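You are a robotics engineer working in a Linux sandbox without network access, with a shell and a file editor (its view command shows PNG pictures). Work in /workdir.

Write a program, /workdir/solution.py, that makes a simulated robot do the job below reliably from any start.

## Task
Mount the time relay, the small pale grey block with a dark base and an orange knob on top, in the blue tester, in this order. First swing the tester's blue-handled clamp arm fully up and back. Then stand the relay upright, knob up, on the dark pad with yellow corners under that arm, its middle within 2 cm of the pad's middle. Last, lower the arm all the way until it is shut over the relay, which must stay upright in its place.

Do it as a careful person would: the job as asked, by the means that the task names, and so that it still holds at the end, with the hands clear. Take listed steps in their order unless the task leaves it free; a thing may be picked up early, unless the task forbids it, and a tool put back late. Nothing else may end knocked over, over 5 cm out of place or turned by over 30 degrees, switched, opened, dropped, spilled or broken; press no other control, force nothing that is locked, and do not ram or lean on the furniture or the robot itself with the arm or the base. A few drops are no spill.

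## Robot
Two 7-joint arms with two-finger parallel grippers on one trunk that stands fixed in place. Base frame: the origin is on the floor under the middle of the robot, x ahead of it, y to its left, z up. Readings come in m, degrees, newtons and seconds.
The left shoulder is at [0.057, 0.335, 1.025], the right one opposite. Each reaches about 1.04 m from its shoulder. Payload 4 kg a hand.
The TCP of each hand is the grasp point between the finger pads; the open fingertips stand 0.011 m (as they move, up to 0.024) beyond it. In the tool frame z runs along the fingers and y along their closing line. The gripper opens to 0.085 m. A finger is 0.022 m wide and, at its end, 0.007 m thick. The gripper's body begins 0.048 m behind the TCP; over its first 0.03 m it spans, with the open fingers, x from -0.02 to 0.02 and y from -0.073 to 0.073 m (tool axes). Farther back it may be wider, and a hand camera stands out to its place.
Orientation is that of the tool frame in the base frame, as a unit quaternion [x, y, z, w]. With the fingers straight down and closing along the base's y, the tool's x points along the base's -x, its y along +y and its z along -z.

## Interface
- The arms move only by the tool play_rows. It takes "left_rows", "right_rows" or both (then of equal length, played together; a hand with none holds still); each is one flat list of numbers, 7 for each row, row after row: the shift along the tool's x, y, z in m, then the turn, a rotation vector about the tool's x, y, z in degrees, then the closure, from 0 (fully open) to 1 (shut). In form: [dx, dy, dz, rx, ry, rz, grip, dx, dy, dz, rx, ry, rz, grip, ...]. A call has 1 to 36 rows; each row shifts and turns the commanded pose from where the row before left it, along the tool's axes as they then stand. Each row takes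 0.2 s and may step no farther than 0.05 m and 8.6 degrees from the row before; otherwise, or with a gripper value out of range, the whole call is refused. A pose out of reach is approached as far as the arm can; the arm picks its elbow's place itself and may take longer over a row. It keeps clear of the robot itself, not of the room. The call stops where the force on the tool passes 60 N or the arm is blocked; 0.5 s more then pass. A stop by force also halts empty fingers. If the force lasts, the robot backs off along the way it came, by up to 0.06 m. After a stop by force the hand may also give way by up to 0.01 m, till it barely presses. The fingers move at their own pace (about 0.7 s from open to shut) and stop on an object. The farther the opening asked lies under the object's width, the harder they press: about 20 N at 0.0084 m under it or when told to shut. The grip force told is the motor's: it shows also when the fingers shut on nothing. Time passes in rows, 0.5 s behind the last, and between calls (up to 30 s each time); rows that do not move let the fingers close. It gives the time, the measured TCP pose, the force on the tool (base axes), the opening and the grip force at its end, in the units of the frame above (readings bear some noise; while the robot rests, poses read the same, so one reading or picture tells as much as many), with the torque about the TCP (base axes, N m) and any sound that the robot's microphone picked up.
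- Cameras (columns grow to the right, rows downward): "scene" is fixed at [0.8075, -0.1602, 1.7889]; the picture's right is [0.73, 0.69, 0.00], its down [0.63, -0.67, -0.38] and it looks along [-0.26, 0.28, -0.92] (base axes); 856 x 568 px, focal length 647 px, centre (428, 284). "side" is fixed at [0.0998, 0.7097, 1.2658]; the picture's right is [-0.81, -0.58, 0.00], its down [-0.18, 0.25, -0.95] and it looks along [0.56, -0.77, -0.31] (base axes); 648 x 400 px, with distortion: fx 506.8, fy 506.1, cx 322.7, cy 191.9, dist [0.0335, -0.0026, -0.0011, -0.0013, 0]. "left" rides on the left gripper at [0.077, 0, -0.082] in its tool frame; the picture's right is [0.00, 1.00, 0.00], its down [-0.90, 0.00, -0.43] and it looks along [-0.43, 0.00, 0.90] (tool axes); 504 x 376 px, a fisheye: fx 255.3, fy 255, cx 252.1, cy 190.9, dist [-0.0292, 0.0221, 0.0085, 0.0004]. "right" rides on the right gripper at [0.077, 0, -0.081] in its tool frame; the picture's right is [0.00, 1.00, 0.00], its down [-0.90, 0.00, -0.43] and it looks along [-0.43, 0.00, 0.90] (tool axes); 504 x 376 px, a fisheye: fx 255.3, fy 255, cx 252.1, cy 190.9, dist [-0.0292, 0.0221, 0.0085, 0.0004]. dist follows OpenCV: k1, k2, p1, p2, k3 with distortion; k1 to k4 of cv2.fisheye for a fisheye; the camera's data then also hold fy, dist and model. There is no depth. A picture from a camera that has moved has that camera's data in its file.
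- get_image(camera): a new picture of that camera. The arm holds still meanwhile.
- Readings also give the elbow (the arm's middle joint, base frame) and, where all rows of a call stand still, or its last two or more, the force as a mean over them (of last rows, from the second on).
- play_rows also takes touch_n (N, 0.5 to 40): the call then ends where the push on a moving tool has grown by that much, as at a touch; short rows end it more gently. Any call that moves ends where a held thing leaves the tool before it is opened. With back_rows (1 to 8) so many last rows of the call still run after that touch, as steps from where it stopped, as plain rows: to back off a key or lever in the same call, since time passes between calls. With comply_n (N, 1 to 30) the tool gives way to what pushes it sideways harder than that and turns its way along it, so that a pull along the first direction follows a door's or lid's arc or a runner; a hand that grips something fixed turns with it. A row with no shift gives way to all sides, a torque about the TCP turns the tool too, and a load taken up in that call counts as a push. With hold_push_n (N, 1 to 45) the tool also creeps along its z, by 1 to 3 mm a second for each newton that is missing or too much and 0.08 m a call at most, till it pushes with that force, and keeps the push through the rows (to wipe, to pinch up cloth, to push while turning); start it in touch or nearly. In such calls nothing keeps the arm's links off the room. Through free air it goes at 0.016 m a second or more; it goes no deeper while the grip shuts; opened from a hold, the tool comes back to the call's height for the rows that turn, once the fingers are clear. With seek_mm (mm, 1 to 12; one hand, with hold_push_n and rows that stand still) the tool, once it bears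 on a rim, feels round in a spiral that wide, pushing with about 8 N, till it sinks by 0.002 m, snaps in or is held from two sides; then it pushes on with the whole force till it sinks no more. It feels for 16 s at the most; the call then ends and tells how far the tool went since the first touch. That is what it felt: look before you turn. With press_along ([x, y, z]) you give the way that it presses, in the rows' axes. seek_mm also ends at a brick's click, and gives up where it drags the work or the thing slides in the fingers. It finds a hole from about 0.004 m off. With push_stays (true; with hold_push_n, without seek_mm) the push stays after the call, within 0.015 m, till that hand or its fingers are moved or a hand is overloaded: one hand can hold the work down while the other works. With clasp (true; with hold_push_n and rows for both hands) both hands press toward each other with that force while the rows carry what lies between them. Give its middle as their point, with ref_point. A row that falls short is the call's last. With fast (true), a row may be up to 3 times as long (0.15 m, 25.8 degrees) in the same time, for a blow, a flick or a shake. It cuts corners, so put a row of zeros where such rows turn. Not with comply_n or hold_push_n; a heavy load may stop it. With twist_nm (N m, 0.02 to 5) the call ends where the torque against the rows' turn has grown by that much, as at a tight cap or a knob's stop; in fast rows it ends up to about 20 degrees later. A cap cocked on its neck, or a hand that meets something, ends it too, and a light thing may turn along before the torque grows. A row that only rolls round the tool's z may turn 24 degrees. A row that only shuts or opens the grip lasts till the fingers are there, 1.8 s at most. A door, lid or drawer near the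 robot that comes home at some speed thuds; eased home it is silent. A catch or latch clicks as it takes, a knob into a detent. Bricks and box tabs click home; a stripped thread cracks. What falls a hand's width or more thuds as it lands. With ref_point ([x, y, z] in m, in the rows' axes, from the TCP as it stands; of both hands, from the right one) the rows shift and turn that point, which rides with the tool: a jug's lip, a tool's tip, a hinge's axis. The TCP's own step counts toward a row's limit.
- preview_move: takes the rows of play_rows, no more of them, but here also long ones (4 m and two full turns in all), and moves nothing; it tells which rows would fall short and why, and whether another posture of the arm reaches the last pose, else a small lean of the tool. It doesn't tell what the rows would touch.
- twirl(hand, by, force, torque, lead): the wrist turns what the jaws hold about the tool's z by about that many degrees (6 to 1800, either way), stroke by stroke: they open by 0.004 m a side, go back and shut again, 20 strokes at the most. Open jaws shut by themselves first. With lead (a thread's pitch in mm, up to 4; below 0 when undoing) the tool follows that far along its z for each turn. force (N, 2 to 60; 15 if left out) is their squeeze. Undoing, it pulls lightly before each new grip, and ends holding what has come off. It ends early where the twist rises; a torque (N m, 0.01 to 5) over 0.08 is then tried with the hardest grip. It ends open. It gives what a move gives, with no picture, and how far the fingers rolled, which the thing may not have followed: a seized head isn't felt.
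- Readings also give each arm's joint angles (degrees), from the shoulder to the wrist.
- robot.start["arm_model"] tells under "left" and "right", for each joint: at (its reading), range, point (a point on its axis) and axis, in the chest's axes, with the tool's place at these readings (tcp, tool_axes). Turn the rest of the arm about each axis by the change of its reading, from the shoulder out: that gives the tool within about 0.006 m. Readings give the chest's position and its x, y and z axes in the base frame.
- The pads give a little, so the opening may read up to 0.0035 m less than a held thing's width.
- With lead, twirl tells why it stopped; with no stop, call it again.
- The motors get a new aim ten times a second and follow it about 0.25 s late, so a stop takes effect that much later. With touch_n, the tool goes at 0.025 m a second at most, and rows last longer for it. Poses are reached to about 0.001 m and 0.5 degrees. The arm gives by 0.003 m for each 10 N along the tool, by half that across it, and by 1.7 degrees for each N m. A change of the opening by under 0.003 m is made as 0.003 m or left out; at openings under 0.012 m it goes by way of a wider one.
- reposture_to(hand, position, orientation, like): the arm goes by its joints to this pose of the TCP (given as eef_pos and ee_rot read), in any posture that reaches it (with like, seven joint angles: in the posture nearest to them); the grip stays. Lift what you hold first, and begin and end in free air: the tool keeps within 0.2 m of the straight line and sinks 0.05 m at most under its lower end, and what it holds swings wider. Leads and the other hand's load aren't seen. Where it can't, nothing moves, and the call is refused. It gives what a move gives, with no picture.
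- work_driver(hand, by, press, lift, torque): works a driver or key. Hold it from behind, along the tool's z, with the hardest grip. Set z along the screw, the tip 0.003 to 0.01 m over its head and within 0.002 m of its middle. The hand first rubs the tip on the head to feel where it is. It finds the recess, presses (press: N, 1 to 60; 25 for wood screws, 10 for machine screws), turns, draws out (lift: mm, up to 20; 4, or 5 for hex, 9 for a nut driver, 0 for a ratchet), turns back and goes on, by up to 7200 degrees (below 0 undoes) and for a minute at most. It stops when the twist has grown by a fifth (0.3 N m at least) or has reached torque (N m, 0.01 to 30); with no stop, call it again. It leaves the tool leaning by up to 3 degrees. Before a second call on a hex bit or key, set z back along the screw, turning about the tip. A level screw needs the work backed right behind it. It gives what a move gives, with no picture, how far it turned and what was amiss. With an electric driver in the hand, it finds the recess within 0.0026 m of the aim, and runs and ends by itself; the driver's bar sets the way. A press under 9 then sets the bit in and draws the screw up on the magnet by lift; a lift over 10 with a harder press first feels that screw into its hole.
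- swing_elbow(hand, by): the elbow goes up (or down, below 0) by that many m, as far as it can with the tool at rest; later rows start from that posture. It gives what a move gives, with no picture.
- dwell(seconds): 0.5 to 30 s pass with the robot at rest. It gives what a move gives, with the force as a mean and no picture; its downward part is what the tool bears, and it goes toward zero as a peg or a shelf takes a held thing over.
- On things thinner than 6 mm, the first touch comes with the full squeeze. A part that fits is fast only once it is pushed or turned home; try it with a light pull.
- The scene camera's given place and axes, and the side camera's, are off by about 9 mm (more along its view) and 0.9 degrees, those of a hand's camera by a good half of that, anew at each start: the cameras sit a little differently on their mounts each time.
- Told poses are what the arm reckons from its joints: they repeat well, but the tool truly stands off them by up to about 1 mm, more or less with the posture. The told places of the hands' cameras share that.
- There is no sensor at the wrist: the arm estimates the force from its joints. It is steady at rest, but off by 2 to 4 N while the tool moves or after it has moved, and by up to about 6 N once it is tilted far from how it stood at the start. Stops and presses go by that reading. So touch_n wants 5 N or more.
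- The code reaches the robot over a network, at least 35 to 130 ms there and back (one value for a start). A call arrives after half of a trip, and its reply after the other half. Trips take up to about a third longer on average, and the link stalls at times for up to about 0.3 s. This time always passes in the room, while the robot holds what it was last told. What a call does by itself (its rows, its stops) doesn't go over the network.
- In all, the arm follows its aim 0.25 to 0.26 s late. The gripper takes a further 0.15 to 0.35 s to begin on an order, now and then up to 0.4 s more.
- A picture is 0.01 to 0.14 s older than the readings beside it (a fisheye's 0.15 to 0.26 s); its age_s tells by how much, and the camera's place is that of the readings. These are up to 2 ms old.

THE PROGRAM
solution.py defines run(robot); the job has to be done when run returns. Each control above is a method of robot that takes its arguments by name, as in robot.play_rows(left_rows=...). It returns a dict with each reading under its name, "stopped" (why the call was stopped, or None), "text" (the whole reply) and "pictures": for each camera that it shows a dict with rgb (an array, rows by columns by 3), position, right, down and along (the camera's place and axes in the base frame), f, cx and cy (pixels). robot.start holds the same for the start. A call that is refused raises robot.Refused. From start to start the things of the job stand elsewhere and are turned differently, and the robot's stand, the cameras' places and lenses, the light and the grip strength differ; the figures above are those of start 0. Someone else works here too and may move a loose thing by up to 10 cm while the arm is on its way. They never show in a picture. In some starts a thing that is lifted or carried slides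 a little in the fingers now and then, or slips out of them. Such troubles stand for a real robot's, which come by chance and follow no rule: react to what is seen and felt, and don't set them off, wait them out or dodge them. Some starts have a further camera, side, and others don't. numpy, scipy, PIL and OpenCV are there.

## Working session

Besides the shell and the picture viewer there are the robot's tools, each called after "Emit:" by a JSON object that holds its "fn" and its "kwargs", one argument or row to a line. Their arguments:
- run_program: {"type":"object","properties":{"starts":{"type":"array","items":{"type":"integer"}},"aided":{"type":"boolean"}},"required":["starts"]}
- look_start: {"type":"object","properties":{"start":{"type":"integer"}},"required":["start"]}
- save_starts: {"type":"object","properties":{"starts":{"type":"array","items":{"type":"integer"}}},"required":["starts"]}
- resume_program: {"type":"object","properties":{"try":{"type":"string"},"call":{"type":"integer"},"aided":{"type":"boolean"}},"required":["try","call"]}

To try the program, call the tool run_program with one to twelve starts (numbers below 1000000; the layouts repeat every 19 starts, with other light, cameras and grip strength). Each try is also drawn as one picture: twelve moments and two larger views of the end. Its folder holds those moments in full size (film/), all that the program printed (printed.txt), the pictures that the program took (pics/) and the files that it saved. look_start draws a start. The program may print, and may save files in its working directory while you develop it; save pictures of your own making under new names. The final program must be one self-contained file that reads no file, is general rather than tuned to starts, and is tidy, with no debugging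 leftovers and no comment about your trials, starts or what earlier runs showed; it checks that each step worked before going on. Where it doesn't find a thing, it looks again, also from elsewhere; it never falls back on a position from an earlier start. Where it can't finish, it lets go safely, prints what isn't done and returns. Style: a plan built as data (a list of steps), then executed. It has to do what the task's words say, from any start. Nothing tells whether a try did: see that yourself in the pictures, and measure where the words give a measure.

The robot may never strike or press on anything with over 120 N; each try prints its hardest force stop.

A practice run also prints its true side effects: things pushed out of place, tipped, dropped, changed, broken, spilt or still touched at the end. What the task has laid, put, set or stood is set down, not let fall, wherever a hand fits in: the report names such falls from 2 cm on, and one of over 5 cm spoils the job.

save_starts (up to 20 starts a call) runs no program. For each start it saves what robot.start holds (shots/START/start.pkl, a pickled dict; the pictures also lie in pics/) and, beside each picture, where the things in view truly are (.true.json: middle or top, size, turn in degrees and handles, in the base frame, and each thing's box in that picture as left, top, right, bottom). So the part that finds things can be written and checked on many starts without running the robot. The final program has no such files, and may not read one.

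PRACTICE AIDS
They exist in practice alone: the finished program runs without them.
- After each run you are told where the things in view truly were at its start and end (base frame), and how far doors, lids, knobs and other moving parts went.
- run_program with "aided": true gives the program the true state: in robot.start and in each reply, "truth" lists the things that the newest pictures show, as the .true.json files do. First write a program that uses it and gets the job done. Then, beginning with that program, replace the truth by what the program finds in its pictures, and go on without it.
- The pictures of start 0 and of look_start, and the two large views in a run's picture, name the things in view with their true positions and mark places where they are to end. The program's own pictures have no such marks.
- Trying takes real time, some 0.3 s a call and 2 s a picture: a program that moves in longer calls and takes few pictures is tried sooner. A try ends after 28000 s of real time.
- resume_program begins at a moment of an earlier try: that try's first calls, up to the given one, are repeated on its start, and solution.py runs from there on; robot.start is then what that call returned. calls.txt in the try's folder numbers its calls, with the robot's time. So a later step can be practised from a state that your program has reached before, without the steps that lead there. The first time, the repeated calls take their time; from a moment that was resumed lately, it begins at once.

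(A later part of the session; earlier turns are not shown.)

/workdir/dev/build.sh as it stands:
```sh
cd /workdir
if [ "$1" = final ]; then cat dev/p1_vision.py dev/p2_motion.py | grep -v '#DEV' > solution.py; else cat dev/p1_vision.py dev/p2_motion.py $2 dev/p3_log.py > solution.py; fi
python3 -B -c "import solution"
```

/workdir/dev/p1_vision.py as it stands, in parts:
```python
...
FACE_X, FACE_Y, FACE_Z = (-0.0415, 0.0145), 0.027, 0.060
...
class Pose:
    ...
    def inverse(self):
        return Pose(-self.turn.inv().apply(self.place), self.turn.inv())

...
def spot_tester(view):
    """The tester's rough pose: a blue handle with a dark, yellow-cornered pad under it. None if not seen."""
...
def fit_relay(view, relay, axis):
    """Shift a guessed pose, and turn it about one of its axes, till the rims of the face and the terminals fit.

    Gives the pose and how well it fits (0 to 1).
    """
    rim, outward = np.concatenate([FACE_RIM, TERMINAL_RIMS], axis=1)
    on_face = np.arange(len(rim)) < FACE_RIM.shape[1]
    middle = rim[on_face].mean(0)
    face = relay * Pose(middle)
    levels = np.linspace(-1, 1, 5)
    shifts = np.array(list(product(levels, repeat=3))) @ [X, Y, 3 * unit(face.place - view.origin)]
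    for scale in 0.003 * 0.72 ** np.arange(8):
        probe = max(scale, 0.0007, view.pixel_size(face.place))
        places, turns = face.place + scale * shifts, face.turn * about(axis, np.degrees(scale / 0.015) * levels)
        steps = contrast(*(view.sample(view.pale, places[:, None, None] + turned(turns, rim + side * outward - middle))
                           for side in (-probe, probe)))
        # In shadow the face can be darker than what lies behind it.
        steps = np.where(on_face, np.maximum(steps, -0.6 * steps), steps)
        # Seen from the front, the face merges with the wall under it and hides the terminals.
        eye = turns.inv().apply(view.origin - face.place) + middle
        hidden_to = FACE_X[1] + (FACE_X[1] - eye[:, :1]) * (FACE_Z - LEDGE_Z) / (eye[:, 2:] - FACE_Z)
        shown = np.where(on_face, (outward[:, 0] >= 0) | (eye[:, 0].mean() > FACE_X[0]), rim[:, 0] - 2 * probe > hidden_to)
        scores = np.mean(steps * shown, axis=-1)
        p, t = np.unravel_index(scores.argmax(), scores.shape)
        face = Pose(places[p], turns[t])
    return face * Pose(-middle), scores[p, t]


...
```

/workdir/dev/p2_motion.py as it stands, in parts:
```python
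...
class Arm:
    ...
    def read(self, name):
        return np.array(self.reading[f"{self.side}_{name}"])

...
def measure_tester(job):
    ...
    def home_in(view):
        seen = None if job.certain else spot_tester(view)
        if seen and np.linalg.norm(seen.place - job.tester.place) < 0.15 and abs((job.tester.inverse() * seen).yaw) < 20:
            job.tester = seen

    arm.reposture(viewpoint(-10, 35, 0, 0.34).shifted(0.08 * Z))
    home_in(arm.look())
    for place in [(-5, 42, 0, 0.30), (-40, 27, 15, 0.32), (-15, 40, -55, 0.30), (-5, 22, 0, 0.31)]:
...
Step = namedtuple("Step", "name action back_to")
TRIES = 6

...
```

View /workdir/runs/015_start102/film.png

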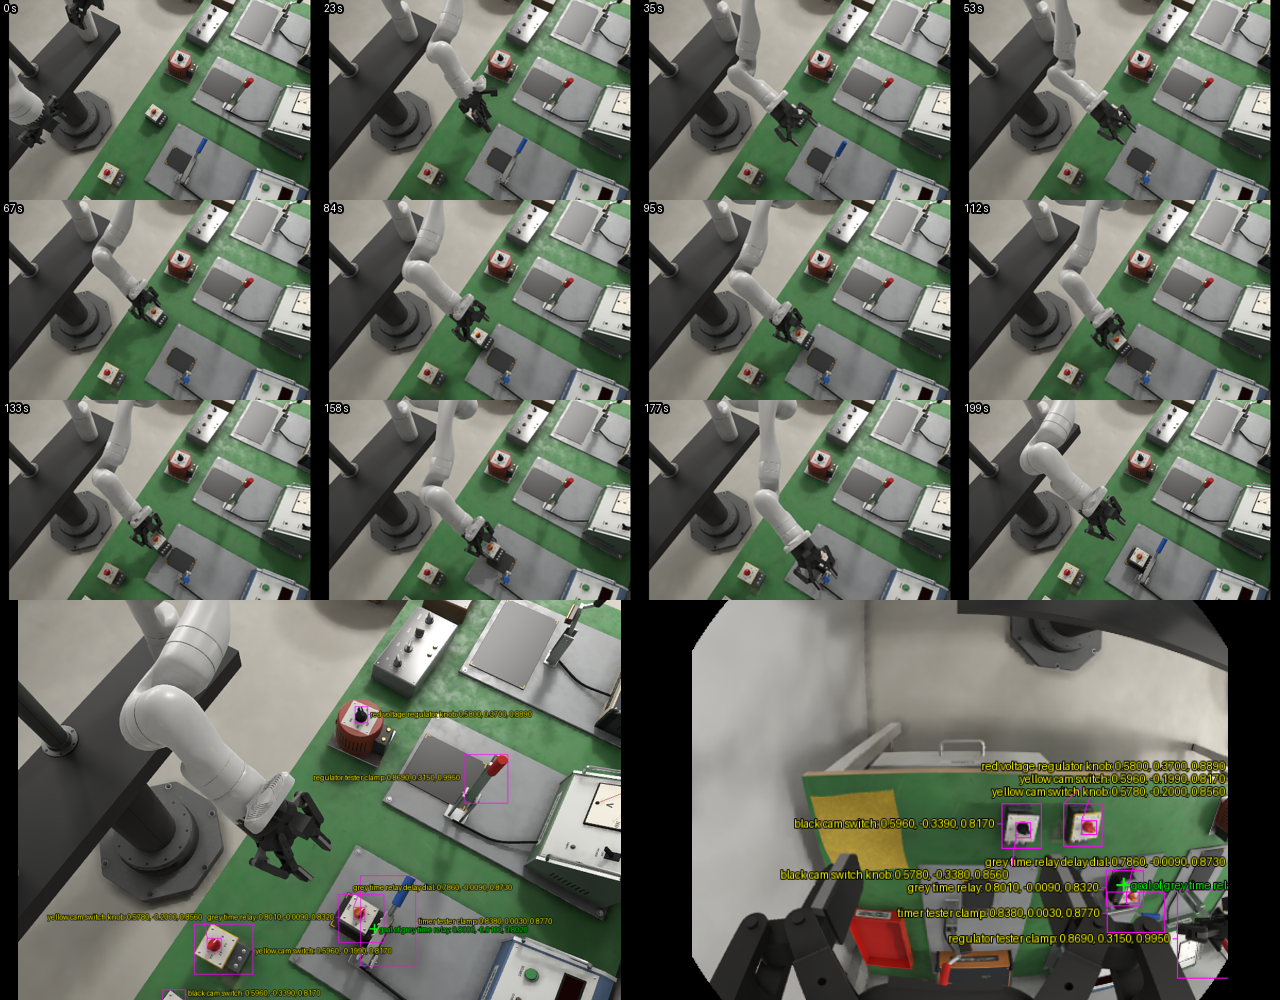

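```bash
cd /workdir && cp solution.py dev/final_v1.py && ls runs/015_start102 runs/015_start102/pics | head -80; sed -n 30,155p runs/015_start102/calls.txt | cut -c1-200
```

```text
runs/015_start102:
calls.txt
film
film.png
pics
printed.txt
solution.py

runs/015_start102/pics:
000_left.json
000_left.png
000_right.json
000_right.png
000_scene.json
000_scene.png
000_side.json
000_side.png
005_left.json
005_left.png
008_left.json
008_left.png
012_left.json
012_left.png
016_left.json
016_left.png
019_left.json
019_left.png
028_left.json
028_left.png
041_left.json
041_left.png
043_left.json
043_left.png
044_scene.json
044_scene.png
045_side.json
045_side.png
048_left.json
048_left.png
052_left.json
052_left.png
055_left.json
055_left.png
059_left.json
059_left.png
064_left.json
064_left.png
070_left.json
070_left.png
074_left.json
074_left.png
077_left.json
077_left.png
081_left.json
081_left.png
086_left.json
086_left.png
092_left.json
092_left.png
095_left.json
095_left.png
099_left.json
099_left.png
103_left.json
103_left.png
107_left.json
107_left.png
112_left.json
112_left.png
115_left.json
115_left.png
119_left.json
119_left.png
122_left.json
122_left.png
127_left.json
127_left.png
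130_left.json
130_left.png
136_left.json
30 50.7 s play_rows
31 51.9 s play_rows
32 53.0 s dwell
33 53.1 s get_image
34 54.2 s dwell
35 54.4 s get_image
36 54.6 s get_image
37 54.7 s get_image
38 56.5 s play_rows
39 57.6 s dwell
40 57.7 s get_image
41 59.6 s play_rows
42 60.7 s dwell
43 60.8 s get_image
44 62.4 s play_rows
45 63.5 s dwell
46 63.5 s get_image
47 67.2 s play_rows
48 68.3 s dwell
49 68.5 s get_image
50 70.0 s play_rows
51 71.6 s play_rows
52 72.7 s dwell
53 72.8 s get_image
54 76.6 s play_rows
55 78.0 s play_rows
56 79.6 s play_rows
57 80.7 s dwell
58 80.7 s get_image
59 82.5 s play_rows
60 83.6 s dwell
61 83.7 s get_image
62 85.1 s play_rows
63 86.2 s dwell
64 86.3 s get_image
65 89.8 s play_rows
66 90.9 s dwell
67 91.0 s get_image
68 92.5 s play_rows
69 94.1 s play_rows
70 95.2 s dwell
71 95.3 s get_image
72 97.3 s play_rows
73 98.7 s play_rows
74 100.3 s play_rows
75 101.4 s dwell
76 101.5 s get_image
77 103.2 s play_rows
78 104.3 s dwell
79 104.3 s get_image
80 105.8 s play_rows
81 107.0 s dwell
82 107.0 s get_image
83 111.0 s play_rows
84 112.1 s dwell
85 112.2 s get_image
86 113.6 s play_rows
87 115.0 s play_rows
88 116.1 s dwell
89 116.2 s get_image
90 116.6 s play_rows
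91 118.4 s play_rows
92 119.5 s dwell
93 119.7 s get_image
94 121.4 s play_rows
95 122.5 s dwell
96 122.6 s get_image
97 124.2 s play_rows
98 125.3 s dwell
99 125.4 s get_image
100 128.9 s play_rows
101 130.0 s dwell
102 130.1 s get_image
103 131.6 s play_rows
104 133.1 s play_rows
105 134.2 s dwell
106 134.3 s get_image
107 136.2 s play_rows
108 137.3 s dwell
109 137.4 s get_image
110 139.9 s play_rows
111 141.3 s play_rows
112 142.9 s play_rows
113 144.0 s dwell
114 144.1 s get_image
115 145.8 s play_rows
116 146.9 s dwell
117 147.0 s get_image
118 148.5 s play_rows
119 149.6 s dwell
120 149.7 s get_image
121 153.2 s play_rows
122 154.3 s dwell
123 154.4 s get_image
124 155.9 s play_rows
125 157.3 s play_rows
126 158.4 s dwell
127 158.5 s get_image
128 160.4 s play_rows
129 161.5 s dwell
130 161.6 s get_image
131 162.7 s play_rows
132 166.1 s play_rows
133 167.3 s dwell
134 167.4 s get_image
135 169.8 s play_rows
136 171.4 s play_rows
137 172.4 s play_rows
138 173.5 s dwell
139 173.6 s get_image
140 175.3 s play_rows
141 176.9 s play_rows
142 178.8 s play_rows
143 180.3 s play_rows
144 185.9 s play_rows
145 187.3 s play_rows
146 188.7 s play_rows
147 191.4 s play_rows
148 192.5 s dwell
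149 192.7 s get_image
150 194.8 s play_rows
151 195.9 s dwell
152 196.0 s get_image
153 198.5 s play_rows
```

```bash
cd /workdir && bash dev/build.sh && cat dev/lg.sh dev/t_slide.py dev/sheet.py
```

```text
# usage: lg.sh run from to
awk -v a=$2 -v b=$3 '{ if ($1 ~ /^[0-9]+$/) n=$1; if (n>=a && n<=b) print }' /workdir/runs/$1/log.txt | sed -E 's/ J \[[^]]*\] ez [0-9.]+//; s/; the commanded pose is now the measured one//; s/, /,/g' | cut -c1-200
import sys,re,numpy as np
for run in sys.argv[1:]:
    out=[];first=None;tcp=None;moved=''
    for l in open(run+'/log.txt'):
        if l.startswith(' '): continue
        L=[eval(x) for x in re.findall(r'\[[-0-9., e]*\]',l)]
        m=re.search(r'\[([-0-9., e]*)\] (-?\d+\.\d) (\d+)',l)
        if ' play ' in l: tcp=np.array(L[0])
        if not m: continue
        c=np.array(eval(m[1]))
        if first is None: first=c
        if not out and np.linalg.norm(c-first)>0.006 and 'carry' not in l and not moved: moved=f'MOVED at {l.split()[:2]} by {np.round(c-first,3)} yaw {m[2]}'
        if ('carry' in l or 'set_relay' in l) and 'IMG' in l: out.append(f"{np.round((c-tcp)[[0,2]]*1e3).astype(int).tolist()}t{m[3]}")
    print(run[5:],*out,moved)
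import pickle,cv2,numpy as np,sys
S=pickle.load(open(sys.argv[1]+'/shots.pkl','rb'));idx=[int(i) for i in sys.argv[2].split(',')]
t=[]
for i in idx:
    p=list(S[i]['pictures'].values())[0];m=cv2.resize(p['rgb'][...,::-1],(504,376));cv2.putText(m,f"{i} {S[i].get('tag','')}",(200,360),0,.6,(0,255,255),2);t.append(m)
while len(t)%3:t.append(0*m)
cv2.imwrite('/tmp/v.png',np.vstack([np.hstack(t[k:k+3]) for k in range(0,len(t),3)]))
```

Emit:
{"fn": "run_program", "kwargs": {
  "starts": [102],
  "aided": true
}}

```text
start 102: the program ran to its end; ended at 118 s after 82 calls; force stops 0; side effects: none; picture: runs/016_start102/film.png
truly, at the start (base frame, m): timer tester clamp middle [0.838, 0.003, 0.876], turned to -0.0 degrees (shut 0.0, open 80.0); grey time relay middle [0.619, 0.098, 0.82], turned -95.0 degrees; timer tester pad top [0.8, -0.01, 0.802], turned -90.0 degrees; yellow cam switch knob middle [0.578, -0.2, 0.856], turned to 0.0 degrees (shut 0.0, open 150.0); black cam switch knob middle [0.578, -0.338, 0.856], turned to 0.0 degrees (shut 0.0, open 150.0); yellow cam switch middle [0.596, -0.199, 0.817], turned -86.0 degrees; black cam switch middle [0.596, -0.339, 0.817], turned -93.0 degrees; grey time relay delay dial middle [0.604, 0.1, 0.861], turned to 0.0 degrees (shut 0.0, open 150.0); red voltage regulator knob middle [0.58, 0.37, 0.889], turned to 0.0 degrees (shut 0.0, open 270.0)
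truly, at the end (base frame, m): timer tester clamp middle [0.838, 0.003, 0.877], turned to 0.0 degrees (shut 0.0, open 80.0); grey time relay middle [0.803, -0.008, 0.832], turned -90.0 degrees; timer tester pad top [0.8, -0.01, 0.802], turned -90.0 degrees; grey time relay delay dial middle [0.788, -0.008, 0.873], turned to 0.0 degrees (shut 0.0, open 150.0); yellow cam switch knob middle [0.578, -0.2, 0.856], turned to 0.0 degrees (shut 0.0, open 150.0); yellow cam switch middle [0.596, -0.199, 0.817], turned -86.0 degrees; regulator tester clamp middle [0.869, 0.315, 0.995], turned to 80.0 degrees (shut 0.0, open 80.0); black cam switch knob middle [0.578, -0.338, 0.856], turned to 0.0 degrees (shut 0.0, open 150.0); black cam switch middle [0.596, -0.339, 0.817], turned -93.0 degrees; red voltage regulator knob middle [0.58, 0.37, 0.889], turned to 0.0 degrees (shut 0.0, open 270.0)
truly, parts that move: timer tester clamp turns from 0 (shut) to 80 (open) degrees: -0 at the start, -0 to 80 on the way, 0 at the end; yellow cam switch knob turns from 0 (shut) to 150 (open) degrees: 0 at the start, 0 to 0 on the way, 0 at the end; black cam switch knob turns from 0 (shut) to 150 (open) degrees: 0 at the start, 0 to 0 on the way, 0 at the end; grey time relay delay dial turns from 0 (shut) to 150 (open) degrees: 0 at the start, 0 to 0 on the way, 0 at the end; red voltage regulator knob turns from 0 (shut) to 270 (open) degrees: 0 at the start, 0 to 0 on the way, 0 at the end; regulator tester clamp turns from 0 (shut) to 80 (open) degrees: 80 at the start, 80 to 80 on the way, 80 at the end; timer tester start button slides from 0 (shut) to 3 (open) mm: -0 at the start, -0 to -0 on the way, -0 at the end; timer tester power switch turns from 0 (shut) to 50 (open) degrees: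 -0 at the start, -0 to -0 on the way, -0 at the end
The relay stands on the pad and the clamp is shut.
```

```bash
cd /workdir && python3 dev/t_slide.py runs/016_* && bash dev/lg.sh 016_start102 44 72 | grep -v '>' ; python3 - <<'E'
import cv2,glob,numpy as np
fs=sorted(glob.glob('runs/015_start102/pics/*_left.png'))
print([f[-12:-9] for f in fs])
fs=[f for f in fs if 59<=int(f[-12:-9])<=160][:20]
t=[]
for f in fs:
    m=cv2.imread(f)[90:376,92:412].copy(); cv2.putText(m,f[-12:-9],(5,20),0,.6,(0,255,255),2); t.append(m)
while len(t)%5:t.append(0*m)
cv2.imwrite('/tmp/v.png',np.vstack([np.hstack(t[k:k+5]) for k in range(0,len(t),5)]))
E
```

```text
016_start102 [21, -24]t0 [22, -23]t1 [22, -22]t1 [22, -23]t0 
44 grip_relay play 62.3 l [0.5828,0.1015,0.9034] F [-0.5,1.8,-0.5] g 0.0724 0.1   80.0 [0.619,0.098,0.82] -95.0 0 0.0
46 grip_relay IMG 12 left 80.0 [0.619,0.098,0.82] -95.0 0 0.0
47 grip_relay play 67.0 l [0.5978,0.0998,0.8431] F [-0.6,1.0,0.0] g 0.0724 0.0   80.0 [0.619,0.098,0.82] -95.0 0 0.0
49 grip_relay IMG 13 left 80.0 [0.619,0.098,0.82] -95.0 0 0.0
50 grip_relay play 69.8 l [0.5979,0.0999,0.8432] F [-1.2,1.0,0.1] g 0.0561 42.7   80.0 [0.619,0.098,0.82] -95.0 0 0.0
51 carry_relay play 71.4 l [0.5977,0.1003,0.8807] F [-0.2,1.0,-3.4] g 0.0561 42.8   80.0 [0.619,0.099,0.857] -95.0 0 0.0
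53 carry_relay IMG 14 left 80.0 [0.619,0.099,0.857] -95.0 0 0.0
54 carry_relay play 77.3 l [0.7042,-0.0088,0.8808] F [-1.2,0.8,-2.2] g 0.0561 43.0   80.0 [0.726,-0.009,0.858] -90.0 1 0.0
56 carry_relay IMG 15 left 80.0 [0.726,-0.008,0.858] -90.0 1 0.0
57 carry_relay play 81.3 l [0.7795,-0.0091,0.8804] F [-1.3,1.8,-1.9] g 0.0561 42.7   80.0 [0.801,-0.009,0.857] -90.0 1 0.0
59 set_relay_down IMG 16 left 80.0 [0.801,-0.008,0.858] -90.0 1 0.0
60 set_relay_down play 83.4 l [0.7805,-0.0081,0.8803] F [-1.0,0.7,-2.6] g 0.0561 42.8   80.0 [0.802,-0.008,0.857] -90.0 0 0.0
61 set_relay_down play 87.0 l [0.7814,-0.0087,0.8552] F [-0.9,1.5,1.3] g 0.0561 43.2   80.0 [0.803,-0.008,0.832] -90.0 0 0.0
63 set_relay_down IMG 17 left 80.0 [0.803,-0.008,0.832] -90.0 0 0.0
64 set_relay_down play 90.6 l [0.7813,-0.0087,0.8551] F [-1.5,1.5,-0.3] g 0.0719 0.0   80.0 [0.803,-0.008,0.832] -90.0 0 0.0
65 set_relay_down play 92.0 l [0.738,-0.0083,0.895] F [-0.8,1.3,-0.7] g 0.0719 0.0   80.0 [0.803,-0.008,0.832] -90.0 0 0.0
66 check_relay play 93.0 l [0.7497,-0.0105,0.9527] F [-0.3,1.0,-0.4] g 0.0719 0.1   80.0 [0.803,-0.008,0.832] -90.0 0 0.0
68 check_relay IMG 18 left 80.0 [0.803,-0.008,0.832] -90.0 0 0.0
69 shut_clamp play 96.0 l [0.7718,-0.0628,1.0317] F [-1.2,1.5,0.0] g 0.0513 0.0   80.0 [0.803,-0.008,0.832] -90.0 0 0.0
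70 shut_clamp play 97.5 l [0.8358,-0.0859,1.0154] F [-1.2,1.2,-0.4] g 0.0513 0.0   80.0 [0.803,-0.008,0.832] -90.0 0 0.0
71 shut_clamp play 99.5 l [0.8356,-0.0867,1.0152] F [-0.7,0.9,0.0] g 0.018 24.7   79.7 [0.803,-0.008,0.832] -90.0 0 0.0
72 shut_clamp play 100.7 l [0.8359,-0.0854,1.015] F [-0.3,2.7,-1.2] g 0.0224 0.1   79.5 [0.803,-0.008,0.832] -90.0 0 0.0
['000', '005', '008', '012', '016', '019', '028', '041', '043', '048', '052', '055', '059', '064', '070', '074', '077', '081', '086', '092', '095', '099', '103', '107', '112', '115', '119', '122', '127', '130', '136', '139', '143', '146', '151', '154', '159', '164', '176', '179']
```

View /tmp/v.png

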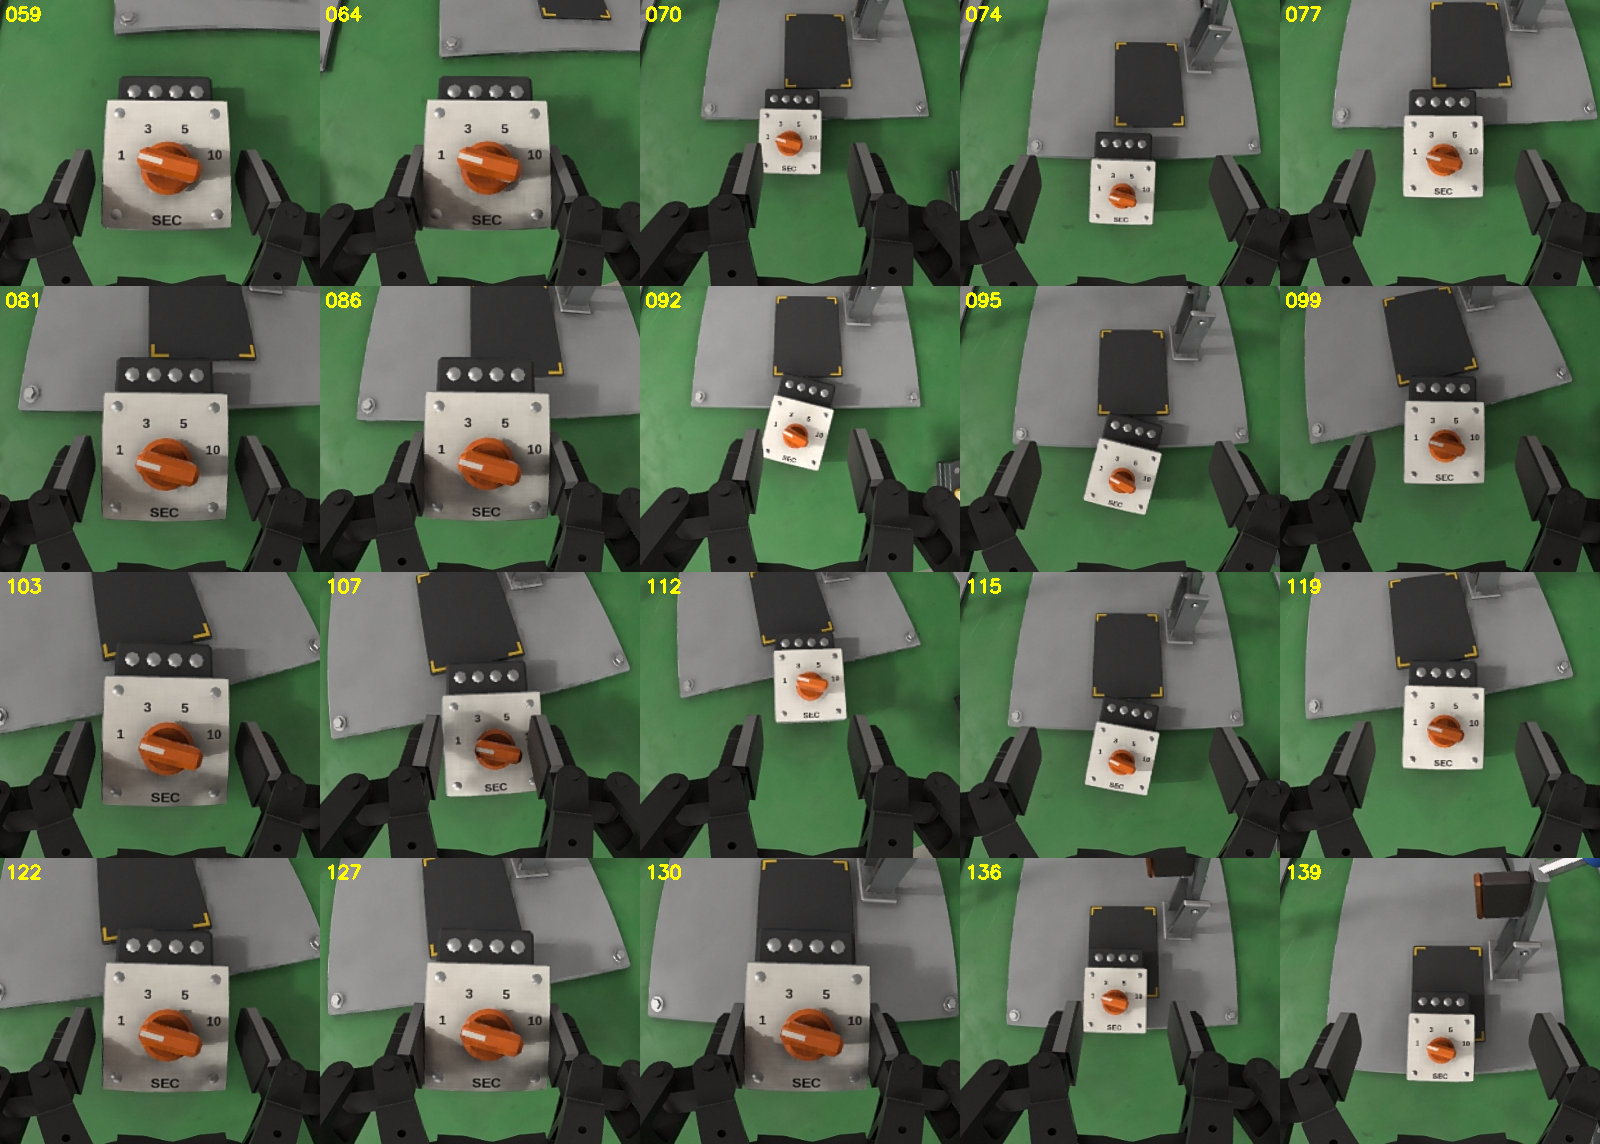

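```bash
cd /workdir && python3 - <<'E'
import re
p='dev/p2_motion.py'; s=open(p).read()
s=s.replace("TRIES = 6","TRIES = 10  # for each step")
old='''        seen = None if job.certain else spot_tester(view)
        if seen and np.linalg.norm(seen.place - job.tester.place) < 0.15 and abs((job.tester.inverse() * seen).yaw) < 20:
            job.tester = seen
'''
new='''        seen = None if job.certain else spot_tester(view)
        if seen:
            change = job.tester.inverse() * seen
            if np.linalg.norm(change.place) < 0.15 and abs(change.yaw) < 20:
                job.tester = seen
'''
assert old in s; s=s.replace(old,new); open(p,'w').write(s)
p='dev/p1_vision.py'; s=open(p).read()
old='''        shown = np.where(on_face, (outward[:, 0] >= 0) | (eye[:, 0].mean() > FACE_X[0]), rim[:, 0] - 2 * probe > hidden_to)
'''
new='''        face_shown = (outward[:, 0] >= 0) | (eye[:, 0].mean() > FACE_X[0])
        shown = np.where(on_face, face_shown, rim[:, 0] - 2 * probe > hidden_to)
'''
assert old in s; s=s.replace(old,new); open(p,'w').write(s)
E
bash dev/build.sh final; diff dev/final_v1.py solution.py; awk 'length>120{print FILENAME": "FNR": "length}' solution.py
python3 -m pyflakes solution.py 2>&1 | head
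python3 - <<'E'
import ast,re
s=open('/workdir/solution.py').read()
t=ast.parse(s)
names=set()
for n in ast.walk(t):
    if isinstance(n,(ast.FunctionDef,ast.ClassDef)): names.add(n.name)
    if isinstance(n,ast.Name) and isinstance(n.ctx,ast.Store): names.add(n.id)
    if isinstance(n,ast.Attribute) and isinstance(n.ctx,ast.Store): names.add(n.attr)
print('unused:',[n for n in names if len(re.findall(r'\b'+n+r'\b',s))<2])
print('leftovers:',re.findall(r'open\(|pickle|truth|DEV|imwrite',s))
E
```

```text
300c300,301
<         shown = np.where(on_face, (outward[:, 0] >= 0) | (eye[:, 0].mean() > FACE_X[0]), rim[:, 0] - 2 * probe > hidden_to)
---
>         face_shown = (outward[:, 0] >= 0) | (eye[:, 0].mean() > FACE_X[0])
>         shown = np.where(on_face, face_shown, rim[:, 0] - 2 * probe > hidden_to)
490,491c491,494
<         if seen and np.linalg.norm(seen.place - job.tester.place) < 0.15 and abs((job.tester.inverse() * seen).yaw) < 20:
<             job.tester = seen
---
>         if seen:
>             change = job.tester.inverse() * seen
>             if np.linalg.norm(change.place) < 0.15 and abs(change.yaw) < 20:
>                 job.tester = seen
732c735
< TRIES = 6
---
> TRIES = 10  # for each step
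solution.py: 536: 124
python3.13: No module named pyflakes
unused: ['run', '__call__', '__mul__']
leftovers: []
```

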